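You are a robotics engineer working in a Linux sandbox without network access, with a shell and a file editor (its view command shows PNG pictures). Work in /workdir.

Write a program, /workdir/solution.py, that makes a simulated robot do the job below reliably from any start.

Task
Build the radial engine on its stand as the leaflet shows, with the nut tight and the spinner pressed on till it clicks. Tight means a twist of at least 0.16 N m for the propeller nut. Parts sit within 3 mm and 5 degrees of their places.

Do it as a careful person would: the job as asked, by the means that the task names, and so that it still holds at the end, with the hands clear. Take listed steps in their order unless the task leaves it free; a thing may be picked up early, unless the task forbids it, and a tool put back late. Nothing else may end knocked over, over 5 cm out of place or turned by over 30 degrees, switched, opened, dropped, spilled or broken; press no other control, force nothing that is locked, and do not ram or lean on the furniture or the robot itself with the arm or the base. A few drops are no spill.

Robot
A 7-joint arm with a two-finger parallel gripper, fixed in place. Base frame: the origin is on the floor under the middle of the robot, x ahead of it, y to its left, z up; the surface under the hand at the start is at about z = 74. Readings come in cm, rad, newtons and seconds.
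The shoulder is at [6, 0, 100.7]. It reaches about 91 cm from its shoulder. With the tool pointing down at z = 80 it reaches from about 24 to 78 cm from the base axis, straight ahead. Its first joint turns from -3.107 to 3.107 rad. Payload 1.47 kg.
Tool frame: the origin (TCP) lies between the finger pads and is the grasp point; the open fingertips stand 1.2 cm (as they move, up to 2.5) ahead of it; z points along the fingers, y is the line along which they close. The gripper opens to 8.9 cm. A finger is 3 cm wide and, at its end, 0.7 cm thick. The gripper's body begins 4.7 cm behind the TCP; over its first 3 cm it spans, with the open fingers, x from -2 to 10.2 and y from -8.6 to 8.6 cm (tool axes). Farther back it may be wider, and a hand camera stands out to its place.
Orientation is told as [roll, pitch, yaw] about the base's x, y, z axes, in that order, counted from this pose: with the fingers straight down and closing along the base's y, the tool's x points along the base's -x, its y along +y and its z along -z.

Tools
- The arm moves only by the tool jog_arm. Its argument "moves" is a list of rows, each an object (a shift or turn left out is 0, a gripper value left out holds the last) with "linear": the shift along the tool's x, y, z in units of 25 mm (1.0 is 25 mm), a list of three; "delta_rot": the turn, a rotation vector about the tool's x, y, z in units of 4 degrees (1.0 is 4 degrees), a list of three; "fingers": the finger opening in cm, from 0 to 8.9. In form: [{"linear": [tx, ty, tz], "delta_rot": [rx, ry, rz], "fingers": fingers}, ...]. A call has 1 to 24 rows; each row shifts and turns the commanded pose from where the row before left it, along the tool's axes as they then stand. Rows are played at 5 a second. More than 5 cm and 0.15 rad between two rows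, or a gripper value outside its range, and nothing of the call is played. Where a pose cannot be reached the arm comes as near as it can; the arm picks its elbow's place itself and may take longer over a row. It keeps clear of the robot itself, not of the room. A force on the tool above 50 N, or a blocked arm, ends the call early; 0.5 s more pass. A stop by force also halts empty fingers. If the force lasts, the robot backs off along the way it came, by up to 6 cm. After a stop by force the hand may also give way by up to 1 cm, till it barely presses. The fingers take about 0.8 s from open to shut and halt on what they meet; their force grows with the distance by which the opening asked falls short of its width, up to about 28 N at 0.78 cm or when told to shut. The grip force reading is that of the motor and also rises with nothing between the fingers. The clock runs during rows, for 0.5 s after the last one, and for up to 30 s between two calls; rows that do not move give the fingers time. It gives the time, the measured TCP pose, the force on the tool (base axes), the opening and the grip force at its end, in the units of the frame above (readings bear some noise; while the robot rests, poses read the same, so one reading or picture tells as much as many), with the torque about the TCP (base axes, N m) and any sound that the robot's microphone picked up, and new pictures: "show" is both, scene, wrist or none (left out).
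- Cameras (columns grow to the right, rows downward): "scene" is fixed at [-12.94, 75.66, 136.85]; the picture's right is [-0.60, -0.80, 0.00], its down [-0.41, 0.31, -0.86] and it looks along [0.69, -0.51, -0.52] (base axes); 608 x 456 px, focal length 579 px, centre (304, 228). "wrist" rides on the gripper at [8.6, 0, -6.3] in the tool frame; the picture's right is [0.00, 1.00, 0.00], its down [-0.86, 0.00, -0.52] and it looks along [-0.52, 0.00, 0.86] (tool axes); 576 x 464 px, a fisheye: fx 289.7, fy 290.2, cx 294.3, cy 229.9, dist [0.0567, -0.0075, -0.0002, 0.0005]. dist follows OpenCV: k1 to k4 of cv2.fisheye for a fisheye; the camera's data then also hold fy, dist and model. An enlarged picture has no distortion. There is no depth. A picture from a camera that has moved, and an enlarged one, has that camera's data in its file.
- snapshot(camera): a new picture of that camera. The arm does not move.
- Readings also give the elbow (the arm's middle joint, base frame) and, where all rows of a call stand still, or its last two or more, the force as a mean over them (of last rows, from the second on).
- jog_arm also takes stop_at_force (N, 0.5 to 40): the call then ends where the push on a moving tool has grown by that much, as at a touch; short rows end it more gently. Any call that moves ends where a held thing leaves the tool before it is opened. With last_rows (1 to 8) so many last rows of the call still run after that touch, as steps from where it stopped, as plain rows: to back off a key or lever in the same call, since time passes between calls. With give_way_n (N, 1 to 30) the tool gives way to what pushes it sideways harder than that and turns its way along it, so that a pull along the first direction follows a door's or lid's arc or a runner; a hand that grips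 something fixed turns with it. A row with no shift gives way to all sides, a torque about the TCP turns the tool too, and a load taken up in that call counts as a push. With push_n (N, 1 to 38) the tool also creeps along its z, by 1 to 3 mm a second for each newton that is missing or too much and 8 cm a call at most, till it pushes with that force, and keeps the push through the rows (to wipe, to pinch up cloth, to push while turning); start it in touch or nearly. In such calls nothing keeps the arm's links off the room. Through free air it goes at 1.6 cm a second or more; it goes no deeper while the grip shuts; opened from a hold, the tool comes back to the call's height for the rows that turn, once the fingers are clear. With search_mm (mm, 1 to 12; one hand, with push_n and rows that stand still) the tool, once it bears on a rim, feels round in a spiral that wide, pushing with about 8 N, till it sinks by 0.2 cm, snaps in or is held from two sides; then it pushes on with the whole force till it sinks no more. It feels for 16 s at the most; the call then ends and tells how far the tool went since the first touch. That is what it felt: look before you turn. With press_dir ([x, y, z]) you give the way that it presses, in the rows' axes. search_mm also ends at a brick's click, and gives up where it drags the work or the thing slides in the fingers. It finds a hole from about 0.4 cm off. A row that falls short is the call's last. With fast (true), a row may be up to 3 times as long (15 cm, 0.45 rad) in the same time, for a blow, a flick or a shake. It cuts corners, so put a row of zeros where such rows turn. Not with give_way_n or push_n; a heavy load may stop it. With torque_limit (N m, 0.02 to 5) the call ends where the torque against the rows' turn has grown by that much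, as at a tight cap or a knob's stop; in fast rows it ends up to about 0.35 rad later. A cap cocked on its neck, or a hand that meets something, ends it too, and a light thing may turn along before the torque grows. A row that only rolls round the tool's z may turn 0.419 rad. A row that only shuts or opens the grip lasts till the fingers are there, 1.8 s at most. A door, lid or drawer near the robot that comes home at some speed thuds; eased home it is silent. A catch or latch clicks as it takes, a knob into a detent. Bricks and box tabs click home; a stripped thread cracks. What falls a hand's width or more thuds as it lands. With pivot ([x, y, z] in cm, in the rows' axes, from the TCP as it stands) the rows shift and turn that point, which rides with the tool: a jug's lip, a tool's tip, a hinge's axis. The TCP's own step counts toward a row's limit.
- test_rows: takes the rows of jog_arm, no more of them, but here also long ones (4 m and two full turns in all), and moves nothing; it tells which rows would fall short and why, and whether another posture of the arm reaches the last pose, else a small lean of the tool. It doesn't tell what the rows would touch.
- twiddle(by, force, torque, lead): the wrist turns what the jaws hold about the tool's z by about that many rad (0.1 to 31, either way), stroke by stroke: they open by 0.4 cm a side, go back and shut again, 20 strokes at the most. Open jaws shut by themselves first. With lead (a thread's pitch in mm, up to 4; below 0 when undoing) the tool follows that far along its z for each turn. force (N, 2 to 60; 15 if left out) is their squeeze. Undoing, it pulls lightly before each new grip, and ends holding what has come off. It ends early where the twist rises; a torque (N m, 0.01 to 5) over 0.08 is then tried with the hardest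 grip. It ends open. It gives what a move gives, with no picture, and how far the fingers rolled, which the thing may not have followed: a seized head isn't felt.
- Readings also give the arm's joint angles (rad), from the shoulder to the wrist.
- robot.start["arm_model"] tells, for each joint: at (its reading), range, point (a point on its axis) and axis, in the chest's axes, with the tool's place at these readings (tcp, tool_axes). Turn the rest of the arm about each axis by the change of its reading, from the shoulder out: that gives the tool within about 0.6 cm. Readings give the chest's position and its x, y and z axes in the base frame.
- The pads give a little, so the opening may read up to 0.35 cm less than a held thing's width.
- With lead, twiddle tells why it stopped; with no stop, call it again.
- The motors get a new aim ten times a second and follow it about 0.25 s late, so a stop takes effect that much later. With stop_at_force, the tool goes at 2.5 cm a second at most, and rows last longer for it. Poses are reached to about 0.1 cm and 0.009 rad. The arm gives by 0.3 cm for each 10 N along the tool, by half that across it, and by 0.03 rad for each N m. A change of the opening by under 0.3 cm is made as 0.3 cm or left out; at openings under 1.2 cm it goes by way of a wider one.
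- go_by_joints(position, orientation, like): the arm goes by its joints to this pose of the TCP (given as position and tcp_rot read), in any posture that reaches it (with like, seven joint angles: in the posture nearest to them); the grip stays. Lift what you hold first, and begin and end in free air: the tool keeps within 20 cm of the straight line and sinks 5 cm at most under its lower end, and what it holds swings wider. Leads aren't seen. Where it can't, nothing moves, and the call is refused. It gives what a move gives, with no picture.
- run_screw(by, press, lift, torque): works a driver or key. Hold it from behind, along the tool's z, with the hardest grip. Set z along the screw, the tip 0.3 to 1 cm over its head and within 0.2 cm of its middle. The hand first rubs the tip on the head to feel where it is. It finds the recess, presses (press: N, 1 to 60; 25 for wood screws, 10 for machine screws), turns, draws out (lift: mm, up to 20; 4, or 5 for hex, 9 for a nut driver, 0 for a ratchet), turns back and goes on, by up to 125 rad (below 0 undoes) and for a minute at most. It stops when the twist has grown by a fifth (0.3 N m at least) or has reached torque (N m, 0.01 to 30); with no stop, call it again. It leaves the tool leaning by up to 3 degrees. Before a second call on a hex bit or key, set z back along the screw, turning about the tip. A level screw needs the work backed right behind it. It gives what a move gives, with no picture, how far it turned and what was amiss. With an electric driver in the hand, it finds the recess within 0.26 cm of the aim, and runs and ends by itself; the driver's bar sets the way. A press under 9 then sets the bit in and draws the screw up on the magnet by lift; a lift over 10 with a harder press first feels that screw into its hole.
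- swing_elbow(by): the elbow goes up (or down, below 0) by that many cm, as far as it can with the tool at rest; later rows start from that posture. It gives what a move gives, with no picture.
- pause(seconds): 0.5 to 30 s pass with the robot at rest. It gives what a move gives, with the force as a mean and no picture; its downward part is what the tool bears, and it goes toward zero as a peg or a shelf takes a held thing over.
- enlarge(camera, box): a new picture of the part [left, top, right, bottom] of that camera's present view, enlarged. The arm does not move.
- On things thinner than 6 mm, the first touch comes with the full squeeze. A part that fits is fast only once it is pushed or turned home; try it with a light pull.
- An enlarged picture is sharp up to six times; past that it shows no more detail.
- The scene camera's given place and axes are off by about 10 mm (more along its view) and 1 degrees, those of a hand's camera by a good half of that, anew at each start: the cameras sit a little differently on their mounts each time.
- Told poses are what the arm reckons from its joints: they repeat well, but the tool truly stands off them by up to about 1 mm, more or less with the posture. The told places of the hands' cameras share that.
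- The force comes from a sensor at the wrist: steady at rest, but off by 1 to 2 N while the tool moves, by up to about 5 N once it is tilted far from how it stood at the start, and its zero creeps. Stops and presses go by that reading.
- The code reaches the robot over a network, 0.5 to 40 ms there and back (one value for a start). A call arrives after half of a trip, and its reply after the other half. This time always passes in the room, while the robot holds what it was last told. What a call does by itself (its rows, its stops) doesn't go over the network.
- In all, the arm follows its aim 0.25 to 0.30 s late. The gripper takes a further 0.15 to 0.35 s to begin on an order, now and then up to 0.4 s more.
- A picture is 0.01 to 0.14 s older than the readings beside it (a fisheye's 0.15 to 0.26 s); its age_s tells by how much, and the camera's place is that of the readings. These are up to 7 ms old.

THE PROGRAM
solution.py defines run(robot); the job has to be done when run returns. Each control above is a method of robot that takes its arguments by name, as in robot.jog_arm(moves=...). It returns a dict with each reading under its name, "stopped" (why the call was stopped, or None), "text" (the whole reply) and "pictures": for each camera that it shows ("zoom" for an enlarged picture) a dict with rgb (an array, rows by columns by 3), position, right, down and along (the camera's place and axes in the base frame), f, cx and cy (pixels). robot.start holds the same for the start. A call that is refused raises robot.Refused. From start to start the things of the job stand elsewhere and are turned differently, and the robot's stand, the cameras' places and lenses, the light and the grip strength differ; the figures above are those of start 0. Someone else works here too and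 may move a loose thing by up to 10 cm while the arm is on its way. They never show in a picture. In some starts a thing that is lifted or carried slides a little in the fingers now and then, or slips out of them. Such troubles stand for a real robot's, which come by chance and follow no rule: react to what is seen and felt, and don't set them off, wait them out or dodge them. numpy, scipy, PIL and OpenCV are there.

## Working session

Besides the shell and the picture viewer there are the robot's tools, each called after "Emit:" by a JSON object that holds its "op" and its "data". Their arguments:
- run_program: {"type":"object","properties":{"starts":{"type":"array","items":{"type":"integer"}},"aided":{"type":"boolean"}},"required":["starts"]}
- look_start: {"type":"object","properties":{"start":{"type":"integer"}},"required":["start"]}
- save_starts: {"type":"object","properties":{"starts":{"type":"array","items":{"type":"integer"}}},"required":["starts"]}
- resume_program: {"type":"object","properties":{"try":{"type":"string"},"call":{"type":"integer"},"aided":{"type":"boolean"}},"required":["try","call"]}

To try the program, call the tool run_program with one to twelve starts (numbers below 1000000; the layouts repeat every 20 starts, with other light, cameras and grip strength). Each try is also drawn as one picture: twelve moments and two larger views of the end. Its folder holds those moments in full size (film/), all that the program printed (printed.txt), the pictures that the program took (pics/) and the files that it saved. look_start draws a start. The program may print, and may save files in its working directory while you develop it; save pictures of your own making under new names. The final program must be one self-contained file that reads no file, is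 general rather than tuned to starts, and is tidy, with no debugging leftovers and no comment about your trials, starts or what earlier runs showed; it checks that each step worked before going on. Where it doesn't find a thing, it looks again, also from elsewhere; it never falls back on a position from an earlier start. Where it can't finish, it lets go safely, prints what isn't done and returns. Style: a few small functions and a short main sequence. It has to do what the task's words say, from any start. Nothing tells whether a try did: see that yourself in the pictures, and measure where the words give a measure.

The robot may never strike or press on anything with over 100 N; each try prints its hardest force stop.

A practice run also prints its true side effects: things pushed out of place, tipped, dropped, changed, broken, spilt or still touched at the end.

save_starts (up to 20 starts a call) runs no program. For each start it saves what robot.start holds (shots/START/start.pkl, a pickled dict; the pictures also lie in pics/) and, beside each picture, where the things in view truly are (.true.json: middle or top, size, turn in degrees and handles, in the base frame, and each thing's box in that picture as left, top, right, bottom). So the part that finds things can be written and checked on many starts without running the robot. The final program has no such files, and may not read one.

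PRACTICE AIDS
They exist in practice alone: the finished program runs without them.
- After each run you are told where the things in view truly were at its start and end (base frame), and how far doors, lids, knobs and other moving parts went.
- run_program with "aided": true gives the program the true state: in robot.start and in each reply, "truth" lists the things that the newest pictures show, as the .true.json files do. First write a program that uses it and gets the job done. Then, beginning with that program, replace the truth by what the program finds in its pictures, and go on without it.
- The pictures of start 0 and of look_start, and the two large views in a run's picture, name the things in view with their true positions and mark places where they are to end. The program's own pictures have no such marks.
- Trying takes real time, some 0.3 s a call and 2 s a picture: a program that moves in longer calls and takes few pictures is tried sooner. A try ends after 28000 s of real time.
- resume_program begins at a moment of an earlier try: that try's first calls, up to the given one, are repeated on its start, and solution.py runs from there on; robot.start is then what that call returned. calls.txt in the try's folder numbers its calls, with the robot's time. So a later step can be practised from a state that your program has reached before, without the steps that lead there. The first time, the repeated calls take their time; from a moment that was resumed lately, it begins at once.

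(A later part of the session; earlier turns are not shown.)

```bash
cd /workdir; cat src/a_base.py src/b_shapes.py src/d_arm.py
```

```text
"""Builds the radial engine on its stand, in the leaflet's order.

Lengths are in cm, angles in rad, poses are 4 x 4 matrices in the base frame.
Things are found by their colour in a map of the table and measured by fitting
the edges of their models to enlarged pictures of the wrist camera.
"""
import re
from contextlib import suppress
from dataclasses import dataclass, field
from itertools import combinations, product

import cv2
import numpy as np
from scipy.optimize import least_squares
from scipy.spatial import Delaunay, cKDTree
from scipy.spatial.transform import Rotation

PI = np.pi
TABLE = 74.0
SHOULDER = np.array([6.0, 0.0, 100.7])
inv, norm = np.linalg.inv, np.linalg.norm


class Trouble(Exception):
    """A step did not work."""


# ---------------------------------------------------------------- poses

def frame(place=(0, 0, 0), turn=(0, 0, 0)):
    pose = np.eye(4)
    pose[:3, :3] = Rotation.from_rotvec(turn).as_matrix()
    pose[:3, 3] = place
    return pose


def shift(x=0.0, y=0.0, z=0.0):
    return frame((x, y, z))


def turn(x=0.0, y=0.0, z=0.0):
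    return frame(turn=(x, y, z))


def apply(pose, points):
    return np.asarray(points, float) @ pose[:3, :3].T + pose[:3, 3]


def unit(v):
    return v / np.maximum(norm(v, axis=-1, keepdims=True), 1e-9)


def wrap(angle, period=2 * PI):
    return (angle + period / 2) % period - period / 2


def heading(v):
    return np.arctan2(v[1], v[0])


def turn_between(a, b):
    """The rotation vector from pose a to pose b, in a's axes."""
    return Rotation.from_matrix(a[:3, :3].T @ b[:3, :3]).as_rotvec()


def tilt_between(a, b):
    return np.arccos(np.clip(a[:3, 2] @ b[:3, 2], -1, 1))


def distance(a, b):
    return norm(a[:3, 3] - b[:3, 3])


def between(a, b, step, angle):
    """Poses on the straight way from a to b, without a."""
    way, rotation = b[:3, 3] - a[:3, 3], turn_between(a, b)
    count = int(max(norm(way) / step, norm(rotation) / angle)) + 1
    return [frame(way * s) @ a @ frame(turn=rotation * s) for s in np.arange(1, count + 1) / count]


# ---------------------------------------------------------------- models

@dataclass
class Block:
    """A box from corner low to corner high, in the axes of pose."""
    low: tuple
    high: tuple
    colour: tuple = (1, 1, 1)
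    pose: np.ndarray = field(default_factory=frame)

    def at(self, pose):
        return Block(self.low, self.high, self.colour, pose @ self.pose)

    def corners(self):
        return apply(self.pose, list(product(*zip(self.low, self.high))))

    def points(self, step):
        axes = [np.linspace(a, b, int((b - a) / step) + 2) for a, b in zip(self.low, self.high)]
        return apply(self.pose, np.stack(np.meshgrid(*axes), -1).reshape(-1, 3))

    def gap(self, points):
        local = apply(inv(self.pose), points)
        return norm(local - np.clip(local, self.low, self.high), axis=1).min()

    def hides(self, points, eye):
        local, eye = apply(inv(self.pose), points), apply(inv(self.pose), eye)
        ends = [(np.add(corner, inset) - local) / (eye - local + 1e-9)
                for corner, inset in ((self.low, 0.02), (self.high, -0.02))]
        return np.maximum(np.minimum(*ends).max(-1), 0) < np.minimum(np.maximum(*ends).min(-1), 1)


class Turned:
    """A body of revolution about z, from its outline (radius, height), counter-clockwise."""
    GRID = 0.01

    def __init__(self, outline, colour):
        self.outline, self.colour = np.array(outline, float), colour
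        cells = np.round(self.outline / self.GRID).astype(np.int32) + [0, 3]
        section = np.zeros(cells.max(0)[::-1] + 5, np.uint8)
        self.section = cv2.erode(cv2.fillPoly(section, [cells], 1), np.ones((5, 5), np.uint8)) > 0
        self.sides = np.roll(self.outline, -1, 0) - self.outline
        self.normals = unit(self.sides[:, ::-1] * [1, -1])

    def at(self, pose):
        return Turned(self.outline + [0, pose[2, 3]], self.colour)

    @staticmethod
    def circle(radius, z, step):
        angle = np.linspace(0, 2 * PI, int(2 * PI * radius / step) + 8, endpoint=False)
        return np.c_[radius * np.cos(angle), radius * np.sin(angle), np.full(len(angle), z)]

    def points(self, step):
        return np.vstack([self.circle(*(corner + side * s), step)
                          for corner, side in zip(self.outline, self.sides)
                          for s in np.arange(0, 1, step / norm(side))])

    def edges(self, eye, step):
        """Creases and silhouettes seen from eye, as (points, directions)."""
        for (r, z), side, normal, before in zip(self.outline, self.sides, self.normals,
                                                np.roll(self.normals, 1, 0)):
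            if r == 0:
                continue
            ring = self.circle(r, z, step * max(1, r / 3))
            sight = np.c_[ring[:, :2] @ eye[:2] / r - r, eye[2] - ring[:, 2]]
            ring = ring[((sight @ normal) * (sight @ before) < 0) | (normal @ before < 0.87)]
            yield ring, np.cross([0, 0, 1], ring) / r
            if abs(side[1]) > 0.35:
                cosine = (r + side[0] / side[1] * (eye[2] - z)) / max(norm(eye[:2]), 1e-6)
                for sign in (1, -1) if abs(cosine) < 1 else ():
                    ends = [(r, 0, z), (r + side[0], 0, z + side[1])]
                    yield line(*apply(turn(z=heading(eye) + sign * np.arccos(cosine)), ends), step)

    def hides(self, points, eye):
        depth = np.r_[0.06, np.arange(0.12, 2 * self.outline.max(), 0.12)]
        ray = (points[:, None] + unit(eye - points)[:, None] * depth[:, None]) / self.GRID
        rows = np.clip(ray[..., 2] + 3.5, 0, self.section.shape[0] - 1).astype(int)
        columns = np.clip(np.hypot(ray[..., 0], ray[..., 1]) + 0.5, 0, self.section.shape[1] - 1).astype(int)
        return self.section[rows, columns].any(1)


def line(a, b, step):
    way = np.subtract(b, a)
    count = max(1, int(norm(way) / step))
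    return a + way * ((np.arange(count) + 0.5) / count)[:, None], np.tile(unit(way), (count, 1))


def chain(*points):
    return list(zip(points, points[1:]))


def mirrored(lines):
    return np.vstack([lines, np.multiply(lines, [1, -1, 1])])


class Shape:
    """Solids, and the straight edges that show on them. z = 0 is the underside."""

    def __init__(self, solids, lines=(), step=0.15):
        self.solids, self.ends, self.step = solids, np.reshape(lines, (-1, 2, 3)), step
        self.lines = [line(a, b, step) for a, b in lines]
        skins = [solid.points(0.12) for solid in solids]
        self.skin = np.vstack(skins)
        self.colours = np.vstack([np.tile(s.colour, (len(p), 1)) for s, p in zip(solids, skins)])
        self.cloud = self.skin[np.unique(np.round(self.skin / 0.5), axis=0, return_index=True)[1]]
        self.box = Block(self.skin.min(0), self.skin.max(0))
        self.middle = (self.box.low + self.box.high) / 2
        self.pale = self.colours.mean() > 0.75

    def edges(self, pose, eye, screens=()):
        """Points and directions, in the shape's axes, of the edges that eye sees."""
        local = apply(inv(pose), eye)
        found = self.lines + [e for s in self.solids if isinstance(s, Turned) for e in s.edges(local, self.step)]
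        points, directions = (np.vstack(part) for part in zip(*found))
        for solid in self.solids:
            seen = ~solid.hides(points, local)
            points, directions = points[seen], directions[seen]
        for screen in screens:
            seen = ~screen.hides(apply(pose, points), eye)
            points, directions = points[seen], directions[seen]
        return points, directions


# Colours are relative to the table top.
BLACK, GREY, STEEL, SILVER = (0.22, 0.22, 0.23), (0.52, 0.54, 0.58), (0.62, 0.63, 0.67), (0.85, 0.85, 0.85)
RED, ORANGE, BRASS, YELLOW = (0.8, 0.23, 0.22), (1.08, 0.54, 0.22), (0.75, 0.52, 0.1), (1.0, 0.85, 0.3)
COPPER, WOOD, BLUE = (0.68, 0.4, 0.27), (0.8, 0.5, 0.27), (0.32, 0.46, 0.7)

SLOT_ANGLE, SLOT_RADIUS = 2 * PI / 7, 5.77
FLOOR, POST_TOP, SHAFT_TOP = 3.6, 6.0, 14.3


def bored(outline, colour):
    """The solids of a part that slides on the shaft; its bore looks dark from above."""
    top = outline[-1][1]
    return [Turned([(0.44, 0), *outline, (0.54, top), (0.44, top - 0.1)], colour),
            Block((-0.35, -0.35, 0), (0.35, 0.35, 0.01), BLACK)]


def stand_shape():
    outer, inner, slot, slope = 3.3, 2.92, 0.63, np.tan(PI / 7)
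    rim = POST_TOP - 0.1
    solids = [Turned([(0, 0), (6.4, 0), (6.4, 1.6), (4.9, 1.6), (4.9, 1.8), (4.7, 2.0), (0, 2.0)], STEEL),
              Turned([(0, FLOOR), (0.4, FLOOR), (0.4, SHAFT_TOP - 0.2), (0.3, SHAFT_TOP), (0, SHAFT_TOP)], STEEL)]
    blocks = [Block((0, -outer * slope, 3.3), (outer, outer * slope, FLOOR), GREY),
              Block((inner, slot, 3.3), (outer, outer * slope, rim), GREY),
              Block((inner, -outer * slope, 3.3), (outer, -slot, rim), GREY)]
    side = mirrored(
        chain((outer, 0, 3.3), (outer, outer * slope, 3.3))
        + chain((outer, 0, FLOOR), (outer, slot, FLOOR), (outer, slot, rim), (outer, outer * slope, rim))
        + chain((inner, inner * slope, FLOOR), (inner, slot, FLOOR), (inner, slot, rim), (inner, inner * slope, rim))
        + chain((3.22, 3.22 * slope, POST_TOP), (3.22, 0.72, POST_TOP), (3.0, 0.72, POST_TOP),
                (3.0, 3.0 * slope, POST_TOP)))
    turns = [turn(z=k * SLOT_ANGLE) for k in range(7)]
    return Shape(solids + [block.at(t) for t in turns for block in blocks],
                 np.vstack([apply(t, side) for t in turns]), step=0.3)


def cylinder_shape():
    """Lies along x, from the T-shaped foot to the red rocker covers."""
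    solids = [Block((-3.2, -1, 0), (-2.9, 1, 2.4), BLACK), Block((-2.9, -0.6, 0), (-2.44, 0.6, 2.4), BLACK),
              Block((-2.44, -1.2, 0), (-2.14, 1.2, 2.4), BLACK), Block((-2.14, -1.1, 0.7), (0.92, 1.1, 1.7), BLACK),
              Block((-2.14, -0.7, 0.2), (0.92, 0.7, 2.15), BLACK), Block((0.92, -1.25, 0), (2.53, 1.25, 2.4), GREY),
              Block((2.53, 0.2, 0.25), (3.2, 1.12, 2.15), RED), Block((2.53, -1.12, 0.25), (3.2, -0.2, 2.15), RED)]
    foot = [(-3.2, 0), (-3.2, 1), (-2.9, 1), (-2.9, 0.6), (-2.44, 0.6), (-2.44, 1.2), (-2.14, 1.2), (-2.14, 0)]
    head = [(0.92, 0), (0.92, 1.25), (2.53, 1.25), (2.53, 0)]
    lines = [((-2.1, 0.41 + side, 2.3), (0.9, 0.8 + side, 2.3)) for side in (0.105, -0.105)]
    for plan in (foot, head):
        lines += [edge for z in (0, 2.4) for edge in chain(*[(x, y, z) for x, y in plan])]
        lines += [((x, y, 0.2), (x, y, 2.4)) for x, y in plan if y > 0.9]
    lines += [edge for z in (0.3, 2.1)
              for edge in chain((2.6, 0.2, z), (3.15, 0.2, z), (3.15, 1.12, z), (2.6, 1.12, z))]
    lines += [((3.15, y, 0.4), (3.15, y, 2.0)) for y in (0.2, 1.12)]
    return Shape(solids, mirrored(lines))


def propeller_shape():
    """Lies along x. A blade is told by its half width and its twist along the way."""
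    plan = [(1.5, 0.8, 0.2), (3.5, 1.02, 0.47), (6.3, 1.35, 0.47), (10.5, 1.13, 0.26), (12, 0.83, 0.16),
            (13.5, 0.45, 0.08)]
    blade = [Block((x0, -0.9 * min(y0, y1), 0.55), (x1, 0.9 * min(y0, y1), 0.75), YELLOW if x0 == 12 else WOOD)
             for (x0, y0, _), (x1, y1, _) in chain(*plan)]
    lines = [edge for side in (1, -1) for edge in chain(*[(x, side * y, 0.65 + side * z) for x, y, z in plan])]
    return Shape(bored([(1.3, 0), (1.3, 1.3)], WOOD) + blade + [block.at(turn(z=PI)) for block in blade],
                 np.vstack([lines, apply(turn(z=PI), lines)]))


@dataclass(eq=False)
class Kind:
    """A kind of part. seat is its height on the stand; it is gripped across width, with the fingertips
    at the height tips, at one of grips; to fetch it, spare grips (pose, width) will do too."""
    name: str
    shape: Shape
    seat: float
    width: float
    tips: float
    grips: list = field(default_factory=lambda: ALL_ROUND)
    period: float = 0.0
    spare: list = ()


STAND = stand_shape()
LEAFLET, LEAFLET_LEAN = Block((-0.3, -21, 0), (0, 21, 29.7)), 0.51
LEAFLET_RULES = (20.2, 12.1, -4.05, -20.2)  # the upright lines in its lowest row of pictures
TUBE = [(5.6 + 0.6 * np.cos(a), 0.7 + 0.7 * np.sin(a)) for a in np.arange(24) * PI / 12]
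ALL_ROUND = [turn(z=k * PI / 12) for k in range(24)]

EXHAUST = Kind("exhaust ring", Shape([Turned(TUBE, COPPER)]), 1.6, 1.6, 0.15,
               [yaw @ shift(y=5.45) @ turn(z=side) for yaw in ALL_ROUND for side in (0, PI)])
GEAR = Kind("cam gear", Shape(bored([(1.65, 0), (1.65, 1.15), (0.85, 1.15), (0.85, 3.4)], BRASS)), FLOOR, 1.7, 2.4)
CYLINDER = Kind("cylinder", cylinder_shape(), FLOOR, 2.5, 0.3, [shift(x=1.3)], 2 * PI,
                [(shift(x=1.5) @ turn(z=PI), 2.5), (turn(z=PI / 2), 6.4), (turn(z=-PI / 2), 6.4)])
NOSE = Kind("nose case", Shape(bored([(3.6, 0), (3.6, 0.45), (2, 0.8), (2, 2.1), (1.25, 3)], BLUE)),
            POST_TOP, 4.0, 1.2)
IGNITION = Kind("ignition ring", Shape([Turned([(2.05, 0), (2.8, 0), (2.8, 1), (2.2, 1), (2.05, 0.85)], ORANGE)]),
                6.8, 5.6, 0.25)
DRIVE = Kind("drive washer", Shape(bored([(1.34, 0), (1.34, 1)], SILVER)), 9.0, 2.7, 0.2)
PROPELLER = Kind("propeller", propeller_shape(), 10.0, 2.6, 0.2, [turn(), turn(z=PI)], PI,
                 [(yaw, 2.6) for k, yaw in enumerate(ALL_ROUND) if k % 12 in (1, 2, 10, 11)])
PRESSURE = Kind("pressure washer", Shape(bored([(1.1, 0), (1.1, 0.8)], BLACK)), 11.3, 2.2, 0.2)
NUT = Kind("propeller nut", Shape(bored([(1.34, 0), (1.34, 1.1)], YELLOW)), 12.1, 2.7, 0.25)
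SPINNER = Kind("spinner", Shape([Turned([(0, 0), (1.4, 0), (1.4, 1), (1.17, 1.77), (0.72, 2.47), (0.2, 2.9),
                                         (0, 2.9)], RED)]), 13.33, 2.8, 0.25)
ORDER = [EXHAUST, GEAR] + [CYLINDER] * 7 + [NOSE, IGNITION, DRIVE, PROPELLER, PRESSURE, NUT, SPINNER]
PLAINEST_FIRST = [EXHAUST, PROPELLER, NOSE, IGNITION, CYLINDER, SPINNER, PRESSURE, GEAR, NUT, DRIVE]


# ---------------------------------------------------------------- the arm

UPRIGHT = turn(x=PI)
OPEN, PAD, PALM = 8.9, 1.55, 4.75


def fingertip(width):
    """How far the fingertips stand ahead of the TCP."""
    return np.sqrt(5.9 ** 2 - (width / 2 - 0.75) ** 2) - 3.38


def fingers(width):
    tip, y = fingertip(width), width / 2
    finger = [Block((-PAD, y, tip - 4.1), (PAD, y + 0.75, tip)), Block((-0.9, y, tip - 5.3), (0.9, y + 1.5, tip - 0.8)),
              Block((-1.3, y, tip - 7), (1.3, y + 3.3, tip - 4.8)),
              Block((-1.3, 4, tip - 10), (1.3, 5.5 + 0.8 * y, tip - 6.2))]
    return finger + [block.at(turn(z=PI)) for block in finger]


BODY = [Block((-2.9, -5.3, -8), (2.9, 5.3, -PALM)), Block((-3.8, -5.3, -18), (3.8, 5.3, -8)),
        Block((-5.8, -1.9, -12.5), (0, 1.9, -8.4)), Block((7.3, -2.2, -11), (11.5, 2.2, -5.8)),
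        Block((0, -1.5, -16), (10, 1.5, -9)), Block((-7, -7, -33), (7, 7, -18))]


def posture(pose):
    """Bearing and radius from the shoulder, height, spin of the wrist, and the tool's lean about its x and y."""
    upright = frame(turn=unit(np.cross(pose[:3, 2], UPRIGHT[:3, 2])) * tilt_between(pose, UPRIGHT)) @ pose
    way = pose[:3, 3] - SHOULDER
    return np.r_[heading(way), norm(way[:2]), pose[2, 3], wrap(heading(way) - heading(upright[:, 0])),
                 turn_between(upright, pose)[:2]]


def posed(bearing, radius, z, spin, roll=0.0, pitch=0.0):
    place = shift(*SHOULDER[:2], z) @ turn(z=bearing) @ shift(radius)
    return place @ turn(z=-spin) @ UPRIGHT @ turn(roll, pitch)


def in_reach(pose, limit=63.0):
    flange = apply(pose, (0, 0, -24.7)) - SHOULDER
    stretch = norm(flange - 7.6 * unit(flange - (flange @ pose[:3, 2]) * pose[:3, 2]))
    _, radius, _, spin, *_ = posture(pose)
    return stretch < (limit if abs(spin) < 2.6 else 58.0) and radius > 22


class Arm:
    """Keeps the pose last asked for (aim) and the pose last read (pose)."""

    def __init__(self, robot):
        self.robot, self.mount, self.clicked = robot, np.eye(4), False
        self.note(robot.start)
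        self.lens = View(robot.start["pictures"]["wrist"])
        self.camera = inv(self.pose) @ self.lens.told

    def note(self, reply):
        self.reply, self.width, self.joints = reply, reply["grip_width"], reply["joint angles"]
        self.pose = frame(reply["position"], Rotation.from_euler("xyz", reply["tcp_rot"]).as_rotvec()) @ turn(y=PI)
        self.aim = self.pose
        self.clicked |= bool(re.search("heard:.*(snap|click)", reply["text"]))

    def call(self, control, **arguments):
        try:
            return getattr(self.robot, control)(**arguments)
        except self.robot.Refused as refusal:
            raise Trouble(f"{control} was refused: {refusal}") from None

    def act(self, control, **arguments):
        """Uses a control; returns why it stopped early, if it did."""
        self.note(self.call(control, **arguments))
        return self.reply["stopped"]

    def jog(self, path, **options):
        rows = [{"linear": (apply(inv(a), b[:3, 3]) / 2.5).tolist(),
                 "delta_rot": (np.degrees(turn_between(a, b)) / 4).tolist()} for a, b in chain(self.aim, *path)]
        for first in range(0, len(rows), 24):
            if self.act("jog_arm", moves=rows[first:first + 24], **options):
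                break
        return self.reply["stopped"]

    def move(self, *poses, step=3.0):
        """Goes straight from pose to pose through free air."""
        goal = poses[-1]
        for way in (poses, [goal]):
            if self.jog([pose for a, b in chain(self.aim, *way) for pose in between(a, b, step, 0.14)] + [goal]):
                raise Trouble(self.reply["stopped"])
            if distance(self.pose, goal) < 0.6 and norm(turn_between(self.pose, goal)) < 0.06:
                self.aim = frame((goal - self.pose)[:3, 3] / 2) @ self.pose
                self.aim = self.aim @ frame(turn=turn_between(self.pose, goal) / 2)
                return
        raise Trouble("the arm fell short")

    def feel(self, pose, force=5.0, step=0.3, **options):
        """Goes gently towards pose; tells whether it got there without a touch."""
        return not self.jog(between(self.aim, pose, step, 0.02), stop_at_force=force, **options)

    def grip(self, width):
        self.act("jog_arm", moves=[{"fingers": float(np.clip(width, 0, OPEN))}])

    def holds(self):
        return self.width > 0.8 and self.reply["finger_force"] > 8

    def look(self, centre=None, radius=None):
        """A picture from the wrist at rest: all of its view, or enlarged round centre."""
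        self.act("pause", seconds=1.0)
        if centre is None:
            return View(self.call("snapshot", camera="wrist")["pictures"]["wrist"], self.mount)
        ball = centre + radius * np.r_[np.eye(3), -np.eye(3)] @ (self.pose @ self.camera)[:3, :3].T
        pixels = np.clip(self.lens.project(ball, self.pose @ self.camera @ self.mount), 0, self.lens.rgb.shape[1::-1])
        box = np.r_[pixels.min(0), pixels.max(0)].tolist()
        return View(self.call("enlarge", camera="wrist", box=box)["pictures"]["zoom"], self.mount)

    def looking_at(self, point, span, yaw, pitch=0.0):
        """The tool pose that has point in the middle of the picture, span from the camera."""
        return frame(point) @ turn(z=yaw) @ UPRIGHT @ turn(y=pitch) @ frame(-apply(self.camera, (0, 0, span)))
```

```bash
cd /workdir; cat src/e_plan.py
```

```text
# ---------------------------------------------------------------- planning

LIFT = 4.2


@dataclass(eq=False)
class Part:
    """grasp is how the part was taken; hold is the tool's pose in its axes as last measured."""
    kind: Kind
    pose: np.ndarray
    grasp: "Grasp" = None
    hold: np.ndarray = None

    def cloud(self):
        return apply(self.pose, self.kind.shape.cloud)

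    def load(self):
        """The room that the part takes up while it is held, in the tool's axes."""
        return [self.kind.shape.box.at(inv(self.grasp.tool))]


class Bench:
    """What is known of the table and of the things on it."""

    def __init__(self, bearing):
        self.bearing, self.front, self.leaflet, self.stand = bearing, None, None, None
        self.loose, self.built, self.mistakes = [], [], []
        self.held, self.placed, self.sweeps = None, None, 0

    def mounted(self):
        """The parts on the stand, with the one that has been let go there but is not yet checked."""
        return self.built + [self.placed] * (self.placed is not None)

    def engine(self):
        """The stand and what is built on it, as one shape."""
        members = [(STAND, shift())] + [(part.kind.shape, inv(self.stand) @ part.pose) for part in self.built]
        return Shape([solid.at(pose) for shape, pose in members for solid in shape.solids],
                     np.vstack([apply(pose, shape.ends) for shape, pose in members]), STAND.step)

    def move_stand(self, pose):
        for part in self.mounted():
            part.pose = pose @ inv(self.stand) @ part.pose
        self.stand = pose

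    def obstacles(self, without=None):
        clouds = [part.cloud() for part in self.loose + self.mounted() if part is not without]
        if self.leaflet is not None:
            clouds.append(self.leaflet.points(1.5))
        if self.stand is not None:
            clouds.append(apply(self.stand, STAND.cloud))
        return np.vstack(clouds + [np.zeros((1, 3))])

    def seats(self, kind, grasp):
        """The poses in which a part that is held so may end."""
        seat = self.stand @ shift(z=kind.seat)
        sides = [seat @ turn(z=k * SLOT_ANGLE) for k in range(7)]
        if kind is EXHAUST:
            return [side @ turn(z=-heading(grasp.tool[:, 3])) for side in sides]
        if kind is CYLINDER:
            slots = [side @ shift(SLOT_RADIUS) for side in sides]
            return [slot for slot in slots if all(distance(slot, part.pose) > 2 for part in self.built)]
        if kind is PROPELLER:
            return [seat @ turn(z=heading(self.front[:, 1]) - heading(seat[:, 0]) + half) for half in (0, PI)]
        return [seat @ yaw for yaw in ALL_ROUND]


def gap(pose, blocks, points):
    """The least distance of the blocks, which ride on pose, from the points."""
    local = apply(inv(pose), points[norm(points - apply(pose, (0, 0, -10)), axis=1) < 28])
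    return min(block.gap(local) for block in blocks) if len(local) else np.inf


def is_free(pose, blocks, points, margin):
    lowest = min(apply(pose, block.corners())[:, 2].min() for block in blocks)
    return lowest > TABLE + margin / 8 - 0.1 and gap(pose, blocks, points) > margin


def route(arm, goal, points, load):
    """Poses from the arm's aim to goal, round the shoulder and as low as the things in the way allow."""
    start, end = posture(arm.aim), posture(goal)
    start[3] = arm.joints[6] + wrap(start[3] - arm.joints[6])
    if abs(start[3] + wrap(end[3] - start[3])) < PI + 0.1:
        end[3] = start[3] + wrap(end[3] - start[3])
    count = int(np.abs((end - start) / [0.035, 2, np.inf, 0.12, 0.1, 0.1]).max()) + 2
    shares = np.linspace(0, 1, count)
    steps, blocks = start + shares[:, None] * (end - start), BODY + fingers(arm.width) + load
    steps[:, 1] -= np.sin(PI * shares) * max(0, min(start[1], end[1]) - 60) * min(1, count / 15)
    steps[1:-1, 2] = min(start[2], end[2]) if load else steps[1:-1, 2]
    for step in steps[1:-1]:
        while not is_free(posed(*step), blocks, points, 1.5):
            step[2] += 1
    steps[:, 2] = (steps[:, 2] - 2.5 * np.abs(np.arange(count) - np.arange(count)[:, None])).max(1)
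    return [posed(*step) for step in steps] + [goal]


def travel(arm, bench, goal):
    arm.move(*route(arm, goal, bench.obstacles(), bench.held.load() if bench.held else []), step=4.5)


@dataclass
class Grasp:
    """The tool's pose in the axes of a part, and the width between the fingers there."""
    tool: np.ndarray
    width: float
    room: float = 0.8

    @property
    def opening(self):
        return min(OPEN, self.width + 2 * self.room)


def mounting_grasps(kind):
    """From straight above; at the exhaust ring the hand leans outward, to keep clear of the crankcase."""
    if kind is not EXHAUST:
        return [pitched(grip, kind.tips, kind.width, 0.0) for grip in kind.grips]
    return [Grasp(grip @ shift(z=0.7) @ turn(x=-0.2 * unit(grip[:2, 3]) @ grip[:2, 1]) @ UPRIGHT
                  @ shift(z=0.25 - fingertip(kind.width)), kind.width, 0.5) for grip in kind.grips]


def pitched(grip, tips, width, pitch):
    """A grasp with the hand pitched about its closing line and the fingers' lowest edge at the height tips."""
    behind = np.copysign(min(PAD * np.cos(pitch), 0.25 / max(np.tan(abs(pitch)), 1e-6)), pitch)
    corner = shift(np.copysign(PAD, pitch), 0, -fingertip(width))
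    return Grasp(grip @ shift(-behind, 0, tips) @ UPRIGHT @ turn(y=pitch) @ corner, width)


def can_take(pose, grasp, points, margin=0.4, stretch=63.0):
    blocks, tool = BODY + fingers(grasp.opening), pose @ grasp.tool
    return (in_reach(tool, stretch) and in_reach(shift(z=4) @ tool, stretch)
            and all(is_free(tool @ shift(z=-back), blocks, points, margin) for back in (0, 2, 4.5, 8)))


def effort(arm, tool):
    """Favours poses near the wrist's present spin and far from its stops."""
    spin = posture(tool)[3]
    return abs(spin - posture(arm.aim)[3]) + 2 * max(0, abs(spin) - 1.5)


def plan_mount(arm, part, points):
    """The easiest grasp in which the part can go straight on to the stand, or None."""
    grasps = sorted(mounting_grasps(part.kind), key=lambda grasp: effort(arm, part.pose @ grasp.tool))
    return next((grasp for margin in (1.2, 0.4) for grasp in grasps if can_take(part.pose, grasp, points, margin)), None)


def plan_fetch(arm, part, points):
    """The least pitched grasp that gets at the part, if need be askew or with the arm stretched; or None."""
    kind = part.kind
    grips = sorted([(grip, kind.width) for grip in kind.grips] + list(kind.spare),
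                   key=lambda grip: effort(arm, part.pose @ grip[0] @ UPRIGHT))
    points = np.vstack([points, part.cloud()])
    for (stretch, short), skew, pitch in product(((63, 0), (64.4, 0), (64.4, 0.4), (64.7, 0.8)),
                                                 (0, 0.2, -0.2, 0.4, -0.4)[:5 if kind is CYLINDER else 1],
                                                 (0.0, 0.2, -0.2, 0.4, -0.4, 0.55, 0.7, 0.85, 1.0)):
        for (grip, width), room in product(grips, (0.8, 1.4, 3.0)):
            grasp = Grasp(pitched(grip @ turn(z=skew) @ shift(-short), kind.tips, width, pitch).tool, width, room)
            if can_take(part.pose, grasp, points, 0.5, stretch):
                return grasp
    return None


def plan_grasp(arm, bench, part):
    """A grasp (or None), and whether the part can be mounted in it."""
    points = bench.obstacles(part)
    grasp = plan_mount(arm, part, points)
    return grasp or plan_fetch(arm, part, points), grasp is not None


def plan_lift(bench, part):
    """Poses that lift the held part off the table, by a way aside where something overhangs it."""
    tool, points = part.pose @ part.grasp.tool, bench.obstacles()
    above = points[points[:, 2] > part.cloud()[:, 2].max() + 0.5]
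    for reach, angle in product(np.arange(0, 8, 1.5), np.arange(12) * PI / 6):
        aside = shift(reach * np.cos(angle), reach * np.sin(angle), 0.8) @ tool
        if (all(gap(shift(z=z) @ aside, part.load(), above) > 0.7 for z in np.arange(6))
                and (not reach or in_reach(shift(z=LIFT) @ aside) and all(
                    gap(pose, BODY + fingers(part.grasp.width) + part.load(), points) > 0.2
                    for pose in between(shift(z=0.8) @ tool, aside, 1, 1)))):
            return shift(z=0.8) @ tool, aside, shift(z=LIFT - 0.8) @ aside
    return shift(z=0.8) @ tool, shift(z=LIFT) @ tool


def plan_set_down(bench, part, grasp):
    """A free place near the part where it can be put down in this grasp and then taken to be mounted."""
    points = bench.obstacles(part)
    shadows = cKDTree(points[:, :2])
    places = grid(bench.front, np.arange(7, 40, 2.5), np.arange(-50, 50, 2.5)).reshape(-1, 3)
    places = places[np.abs(norm(places[:, :2] - SHOULDER[:2], axis=1) - 50) < 13]
    places = places[shadows.query(places[:, :2])[0] > 4.5]
    places = places[np.argsort(norm(places - part.pose[:3, 3], axis=1))]
    for place, spin in product(places, (0, 0.8, -0.8, 1.6, -1.6, 2.4, -2.4)):
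        swing = heading(place - SHOULDER) - heading(part.pose[:3, 3] - SHOULDER) + spin
        pose = frame(place) @ turn(z=heading(part.pose[:, 0]) + swing)
        cloud = apply(pose, part.kind.shape.cloud)
        if (shadows.query(cloud[:, :2])[0].min() > 2.5 and apply(inv(bench.front), cloud)[:, 0].min() > 3
                and can_take(pose, grasp, points, 1.0)
                and any(can_take(pose, other, points, 1.2) for other in mounting_grasps(part.kind))):
            return pose
    raise Trouble(f"no free place for the {part.kind.name}")


def drop_height(bench, tool):
    """How far over this pose the hand has to let go, so that its body clears the shaft."""
    points = bench.obstacles()
    return next((z for z in np.arange(0, 2, 0.15) if gap(shift(z=z) @ tool, BODY, points) > 0.25), np.inf)


def plan_seat(arm, bench, part):
    """Where the held part is to end."""
    grasp = part.grasp
    seats = [seat for seat in bench.seats(part.kind, grasp) if in_reach(seat @ grasp.tool)]
    if not seats:
        raise Trouble(f"the hand cannot get at the place of the {part.kind.name}")
    return min(seats, key=lambda seat: effort(arm, seat @ grasp.tool) + 20 * drop_height(bench, seat @ grasp.tool))
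```

```bash
cd /workdir; cat src/f_job.py
```

```text
# ---------------------------------------------------------------- looking

def withdraw(arm, bench):
    """Takes the hand above the leaflet's height, and the elbow over the line from the shoulder to it."""
    bearing, spin = posture(arm.aim)[0], np.copysign(PI / 2, arm.joints[6])
    goal = posed(bearing, 54, TABLE + 34, spin)
    travel(arm, bench, goal)
    if abs(arm.joints[0] - bearing) > 0.3:
        angles = Rotation.from_matrix((goal @ turn(y=PI))[:3, :3]).as_euler("xyz")
        with suppress(Trouble):
            arm.act("go_by_joints", position=goal[:3, 3].tolist(), orientation=angles.tolist(),
                    like=[bearing, 0.2, 0, 1.5, 0, 1.4, spin])


def sweep(arm, bench):
    """Pictures along an arc over the table; another arc each time."""
    withdraw(arm, bench)
    bearing, _, _, spin, *_ = posture(arm.aim)
    radius, bench.sweeps, views = (54, 50, 57)[bench.sweeps % 3], bench.sweeps + 1, []
    for offset in np.arange(-2.5, 3) * (0.36 if bearing < bench.bearing else -0.36):
        eye = posed(bench.bearing + offset, radius, TABLE + 39, spin, 0, 0.25)
        travel(arm, bench, eye @ frame(-arm.camera[:3, 3]))
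        views.append(arm.look())
    return views


def find_furniture(bench, views):
    front, leaflet = find_front(views), find_leaflet(views)
    if front is None or leaflet is None:
        raise Trouble("the table or the leaflet was not found")
    bench.front, bench.leaflet = front, leaflet


def find_parts(bench, views):
    table = TableMap(views, bench.front, [bench.leaflet])
    foot = bench.leaflet.points(0.5)
    table.wipe(foot[foot[:, 2] < TABLE + 3], 1.2)
    table.wipe(apply(bench.stand, STAND.cloud), 1.5)
    for part in bench.mounted():
        table.wipe(part.cloud(), 1.5)
    bench.loose = []
    for kind in PLAINEST_FIRST:
        count = ORDER[len(bench.mounted()):].count(kind)
        doubted = [part.pose[:3, 3] for part in bench.mistakes if part.kind is kind]
        if count:
            bench.loose += [Part(kind, pose) for _, pose in table.find(kind.shape, kind.period, count, doubted)]


def measure_stand(arm, bench):
    """Finds the stand exactly and, while it is bare, how the camera truly sits on the hand."""
    centre, side, pictures = apply(bench.stand, (0, 0, 5)), np.sign(posture(arm.aim)[3]), []
    for spin, pitch in ((2.3, -0.3), (1.4, 0.35), (0, 0.2), (-1.4, -0.05), (-2.3, 0.35)):
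        pose = arm.looking_at(centre, 24, heading(centre - SHOULDER) - side * spin, pitch)
        if in_reach(pose) and is_free(pose, BODY + fingers(arm.width), bench.obstacles(), 1.0):
            travel(arm, bench, pose)
            pictures.append(arm.look(centre, 9).picture)
    engine = bench.engine()

    def fit_all(guesses):
        views = [View(picture, arm.mount) for picture in pictures]
        fits = [(view, *best_fit(view, engine, guesses, 2.5, (1, 1, 1, 0.02, 0.02, 0.1))) for view in views]
        fits = sorted((fit for fit in fits if fit[2] > 0.35), key=lambda fit: -fit[2])
        if len(fits) < 3:
            raise Trouble("the stand was not seen well")
        return [fit[:2] for rank, fit in enumerate(fits) if rank < 3 or fit[2] > 0.8 * fits[0][2]]

    stand = fit_all([bench.stand @ turn(z=yaw) for yaw in np.arange(-5, 5) * SLOT_ANGLE / 10])[0][1]
    for _ in range(2):
        correction, stand, error = calibrate(*zip(*fit_all([stand])), 0.001 if bench.mounted() else 0.5)
        arm.mount = arm.mount @ correction
    if error > 3:
        raise Trouble("the views of the stand disagree")
    bench.move_stand(stand)


def take_stock(arm, bench):
    """Finds the table, the leaflet, the stand and the loose parts."""
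    views = sweep(arm, bench)
    if not bench.mounted():
        find_furniture(bench, views)
        stands = TableMap(views, bench.front, [bench.leaflet]).find(STAND)
        if not stands:
            raise Trouble("the stand was not found")
        bench.stand = stands[0][1]
    measure_stand(arm, bench)
    views = [View(view.picture, arm.mount) for view in views]
    if not bench.mounted():
        find_furniture(bench, views)
    find_parts(bench, views)


def fit_part(arm, kind, guesses, radius, spread, axes=np.eye(3)):
    """Looks at a part that is expected near the middle one of the guesses; returns its pose and the fit's quality."""
    shape = kind.shape
    view = arm.look(apply(guesses[len(guesses) // 2], shape.middle), min(shape.box.high[0], 7) + np.max(radius) + 0.5)
    return best_fit(view, shape, guesses, radius, spread, axes, [block.at(arm.pose) for block in fingers(arm.width)])


def yawed(part, span):
    """The part's pose, turned in fine steps by up to span."""
    steps = int(span * part.kind.shape.box.high[0] / 0.3) if part.kind.period else 0
    return [part.pose @ turn(z=span * k / max(steps, 1)) for k in range(-steps, steps + 1)]


def measure_loose(arm, bench, part):
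    """Puts the pose of a part that lies on the table right."""
    pose, quality = fit_part(arm, part.kind, yawed(part, 0.8), 2.0, (0.5, 0.5, 0, 0, 0, 0.2 * bool(part.kind.period)))
    if quality < 0.4:
        bench.mistakes.append(part)
        raise Trouble(f"no {part.kind.name} where it was expected")
    part.pose = pose


def measure_held(arm, part):
    """Puts the hold right: the part may have slid or swung between the pads, and the ring may have rolled."""
    kind, pads = part.kind, arm.pose @ shift(z=fingertip(arm.width) - 0.7)
    rolls = np.linspace(-0.24, 0.24, 9) if kind is EXHAUST else [0]
    guesses = [pads @ turn(roll, swing) @ inv(pads) @ arm.pose @ inv(part.hold)
               for roll, swing in product(rolls, np.linspace(-0.6, 0.6, 25))]
    spread = 0.3, 0.1, 0.3, 0.01 + 0.05 * (kind is EXHAUST), 0.15, 0.03 * bool(kind.period)
    pose, quality = fit_part(arm, kind, guesses, (1.2, 0.25), spread, arm.pose[:3, :3])
    if quality < 0.45 or not arm.holds():
        raise Trouble(f"the {kind.name} is not in the hand as it should be")
    part.hold = inv(pose) @ arm.pose


def measure_placed(arm, part):
    """The pose of a part that has been let go on the stand, and the fit's quality."""
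    return fit_part(arm, part.kind, yawed(part, 0.3), 1.0, (0.2, 0.2, 0.2, 0.03, 0.03, 0.03 * bool(part.kind.period)))


# ---------------------------------------------------------------- handling

def approach(arm, bench, part):
    """Comes over the part and measures it; returns a grasp, and whether it serves for mounting."""
    for attempt in range(4):
        grasp, direct = plan_grasp(arm, bench, part)
        if grasp is None:
            break
        hover = part.pose @ grasp.tool @ shift(z=-8)
        if attempt and distance(hover, arm.aim) < 2.5 and norm(turn_between(hover, arm.aim)) < 0.3:
            arm.move(hover)
            return grasp, direct
        arm.grip(grasp.opening)
        travel(arm, bench, hover)
        measure_loose(arm, bench, part)
    raise Trouble(f"the hand cannot get at the {part.kind.name}")


def take(arm, bench, part, grasp):
    tool = part.pose @ grasp.tool
    arm.grip(grasp.opening)
    arm.move(tool @ shift(z=-4.5), step=2)
    if not arm.feel(tool, 6, 0.45):
        raise Trouble(f"the fingers met something on the way to the {part.kind.name}")
    arm.grip(0)
    if arm.width < grasp.width - 0.55:
        raise Trouble(f"the {part.kind.name} was missed")
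    bench.loose.remove(part)
    bench.held, part.grasp, part.hold = part, grasp, grasp.tool


def let_go(arm, bench, room):
    """Opens the fingers by room on each side and draws them off."""
    arm.grip(arm.width + 2 * room)
    bench.held = None
    arm.move(arm.aim @ shift(z=-3), step=1)


def set_down(arm, bench, part, place):
    """Lowers the held part on to the table, pushes it level if it has swung in the fingers, and lets go."""
    tool = place @ part.grasp.tool
    travel(arm, bench, shift(z=LIFT) @ tool)
    arm.feel(shift(z=-0.1) @ tool, 4)
    for _ in range(3):
        if arm.pose[2, 3] > tool[2, 3] + 0.6:
            arm.feel(tool, 12, 0.15, give_way_n=2)
    let_go(arm, bench, 0.8)
    part.pose = place
    bench.loose.append(part)
    arm.move(tool @ shift(z=-8))


def pick(arm, bench, kind):
    """Takes a part of that kind in a grasp for mounting, if need be by way of a better place on the table."""
    parts = sorted((part for part in bench.loose if part.kind is kind), key=lambda part: distance(part.pose, bench.stand))
    part = next((part for part in parts if plan_grasp(arm, bench, part)[0]), None)
    if part is None:
        raise Trouble(f"no {kind.name} within reach")
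    for _ in range(3):
        grasp, direct = approach(arm, bench, part)
        place = None if direct else plan_set_down(bench, part, grasp)
        take(arm, bench, part, grasp)
        arm.move(*plan_lift(bench, part), step=1)
        if direct:
            return part
        set_down(arm, bench, part, place)
    raise Trouble(f"the {kind.name} cannot be taken from above")


def clear_hand(arm, bench):
    """Puts down what the hand holds, and gets the hand into free air."""
    part = bench.held
    with suppress(Trouble):
        arm.act("swing_elbow", by=10)
    if part is None or not arm.holds():
        with suppress(Trouble):
            let_go(arm, bench, 0.4)
        arm.feel(arm.aim @ shift(z=-5), 15, 0.5)
        return
    if distance(arm.pose, bench.stand @ shift(z=10)) < 14:
        arm.feel(shift(z=max(0, TABLE + SHAFT_TOP + 4 - arm.pose[2, 3])) @ arm.aim, 15)
    now = arm.pose @ inv(part.grasp.tool)
    part.pose = shift(*now[:2, 3], TABLE) @ turn(z=heading(now[:, 0]))
    set_down(arm, bench, part, plan_set_down(bench, part, part.grasp))


# ---------------------------------------------------------------- mounting

THREAD_PITCH_MM, TWIST = 1.25, 0.25


def height(arm, part):
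    """How far the held part is above part.pose."""
    return (arm.pose @ inv(part.hold))[2, 3] - part.pose[2, 3]


def sink(arm, part, goal, step=0.15, centre=False):
    """Lowers the held part to the height goal, giving way sideways where it rubs; tells whether it got there."""
    options, stalls = {}, 0
    while stalls < 3:
        before, aside = height(arm, part), (part.pose - arm.pose @ inv(part.hold))[:2, 3] * centre
        if before < goal + 0.12 or arm.feel(shift(*aside, goal - before) @ arm.aim, 5.5, step, **options):
            return True
        if not arm.holds():
            raise Trouble(f"the {part.kind.name} slipped out")
        options, centre, stalls = {"give_way_n": 1}, False, stalls + (before - height(arm, part) < 0.03)
    return height(arm, part) < goal + 0.2


def enter(arm, bench, part):
    """Brings the held part over its place, and a little way on to the shaft or into the slot."""
    def over(height, nudge=(0, 0)):
        return shift(*(nudge + outward), height) @ part.pose @ part.hold

    outward = -2 * (part.pose @ part.hold)[:2, 2] * (part.kind is EXHAUST)
    rim, planned = (POST_TOP if part.kind is CYLINDER else SHAFT_TOP) - part.kind.seat, part.pose @ part.hold
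    travel(arm, bench, over(rim + 1.5))
    for nudge in [(0, 0)] * 2 + [(0.15 * np.cos(a), 0.15 * np.sin(a)) for a in np.arange(6) * 2.4]:
        measure_held(arm, part)
        tool = part.pose @ part.hold
        if tilt_between(tool, planned) > 0.15 or drop_height(bench, tool) > drop_height(bench, planned) + 0.4:
            raise Trouble(f"the {part.kind.name} has slid in the fingers")
        arm.move(over(rim + 0.8, nudge))
        arm.move(over(rim + 0.3, nudge))
        if sink(arm, part, max(rim - 0.9, 0.3)):
            return
        arm.move(shift(z=rim + 0.5 - height(arm, part)) @ arm.aim, over(rim + 1.5), step=0.5)
    raise Trouble(f"the {part.kind.name} does not go in")


def lower(arm, bench, part):
    """Takes the held part down until it bears on its seat, or as far as the shaft lets the hand go."""
    drop = drop_height(bench, part.pose @ part.hold)
    for goal, step in ((2, 0.5), (0.6, 0.3), (0.2, 0.15)):
        if not sink(arm, part, drop + goal, step, centre=part.kind is EXHAUST and goal < 2):
            raise Trouble(f"the {part.kind.name} sticks")
    if not drop and arm.feel(shift(z=-0.6 - height(arm, part)) @ arm.aim, 4, 0.1):
        raise Trouble(f"the {part.kind.name} finds no seat")


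def mount(arm, bench, part):
    """Puts the held part in its place (the nut and the spinner as far as they slide), and draws the hand off."""
    kind = part.kind
    part.pose = plan_seat(arm, bench, part)
    enter(arm, bench, part)
    if kind in (NUT, SPINNER):
        arm.feel(shift(z=-height(arm, part)) @ arm.aim, 4, 0.15)
    else:
        lower(arm, bench, part)
    bench.placed = part
    let_go(arm, bench, 0.25)
    arm.move(shift(z=5 if kind is CYLINDER else max(3, TABLE + SHAFT_TOP + 4 - arm.aim[2, 3])) @ arm.aim)
    arm.grip(OPEN)


def over_shaft(bench, z, spin):
    """The upright tool on the shaft's axis, z above the table."""
    return posed(*posture(bench.stand @ shift(z=z))[:3], spin)


def tighten(arm, bench):
    """Screws the nut down until it bears with the twist."""
    tool = over_shaft(bench, NUT.seat + 0.6 + fingertip(NUT.width), 0.5)
    arm.grip(NUT.width + 1.2)
    travel(arm, bench, shift(z=3) @ tool)
    for _ in range(8):
        arm.move(tool)
        if "torque asked" in (arm.act("twiddle", by=14, lead=THREAD_PITCH_MM, torque=TWIST) or ""):
            arm.move(shift(z=4) @ arm.aim)
            return arm.grip(OPEN)
    raise Trouble("the nut does not get tight")


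def click_on(arm, bench):
    """Presses on the spinner's tip with the end of one finger, ever harder, until it clicks."""
    tool = over_shaft(bench, SPINNER.seat + SPINNER.shape.box.high[2] + fingertip(0), 0) @ shift(y=0.35)
    arm.grip(0)
    travel(arm, bench, shift(z=2) @ tool)
    arm.move(shift(z=0.6) @ tool)
    for _ in range(30):
        pressed = norm(arm.reply["force"]) > 35 or arm.pose[2, 3] < tool[2, 3] - 0.5
        if arm.clicked or pressed or arm.jog([arm.aim @ shift(z=0.15)]):
            break
    arm.move(shift(z=4) @ arm.aim)
    arm.grip(OPEN)
    if not arm.clicked:
        raise Trouble("the spinner does not click")


def inspect(arm, bench, part):
    """Checks that the part sits right, in doubt from more sides; if it does not, the hand takes it back."""
    middle, fits = apply(part.pose, part.kind.shape.middle), []
    for spin in (None, 1.2, -1.2):
        if spin or distance(arm.aim, part.pose) > 18:
            travel(arm, bench, arm.looking_at(middle, 26, heading(middle - SHOULDER) - (spin or 0), 0.2))
        pose, quality = measure_placed(arm, part)
        if quality > 0.5 and distance(pose, part.pose) < 0.28 and norm(turn_between(pose, part.pose)) < 0.075:
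            return
        fits.append((pose, quality))
    pose, quality = max(fits, key=lambda fit: fit[1])
    if quality < 0.45:
        bench.placed = None
    elif part.kind not in (NUT, SPINNER):
        part.pose, bench.placed = pose, None
        bench.loose.append(part)
        arm.grip(part.grasp.width + 1)
        travel(arm, bench, part.pose @ part.grasp.tool @ shift(z=-10))
        take(arm, bench, part, Grasp(part.grasp.tool, part.grasp.width, 0.4))
    raise Trouble(f"the {part.kind.name} does not sit right")


def install(arm, bench, kind):
    if abs(arm.joints[0] - posture(arm.aim)[0]) > 0.8:
        withdraw(arm, bench)
    if bench.placed is None:
        mount(arm, bench, pick(arm, bench, kind))
    if kind is NUT:
        tighten(arm, bench)
    if kind is SPINNER:
        click_on(arm, bench)
    inspect(arm, bench, bench.placed)
    bench.built, bench.placed = bench.mounted(), None


def persist(arm, bench, kind):
    """Installs a part; after trouble it empties the hand, takes stock anew and tries again."""
    for attempt in range(8):
        try:
            if attempt:
                clear_hand(arm, bench)
            if attempt or not bench.built:
                take_stock(arm, bench)
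            return install(arm, bench, kind)
        except Trouble as trouble:
            print(f"Trouble: {trouble}")
    raise Trouble("too many tries")


def run(robot):
    arm = Arm(robot)
    scene = View(robot.start["pictures"]["scene"])
    sight = scene.pose[:3, 2]
    bench = Bench(heading(scene.eye + sight * (TABLE - scene.eye[2]) / sight[2] - SHOULDER))
    try:
        for kind in ORDER:
            persist(arm, bench, kind)
        print("The engine is built.")
    except Trouble:
        print("Not mounted:", ", ".join(kind.name for kind in ORDER[len(bench.built):]))
        with suppress(Trouble):
            clear_hand(arm, bench)
    with suppress(Trouble):
        withdraw(arm, bench)
```

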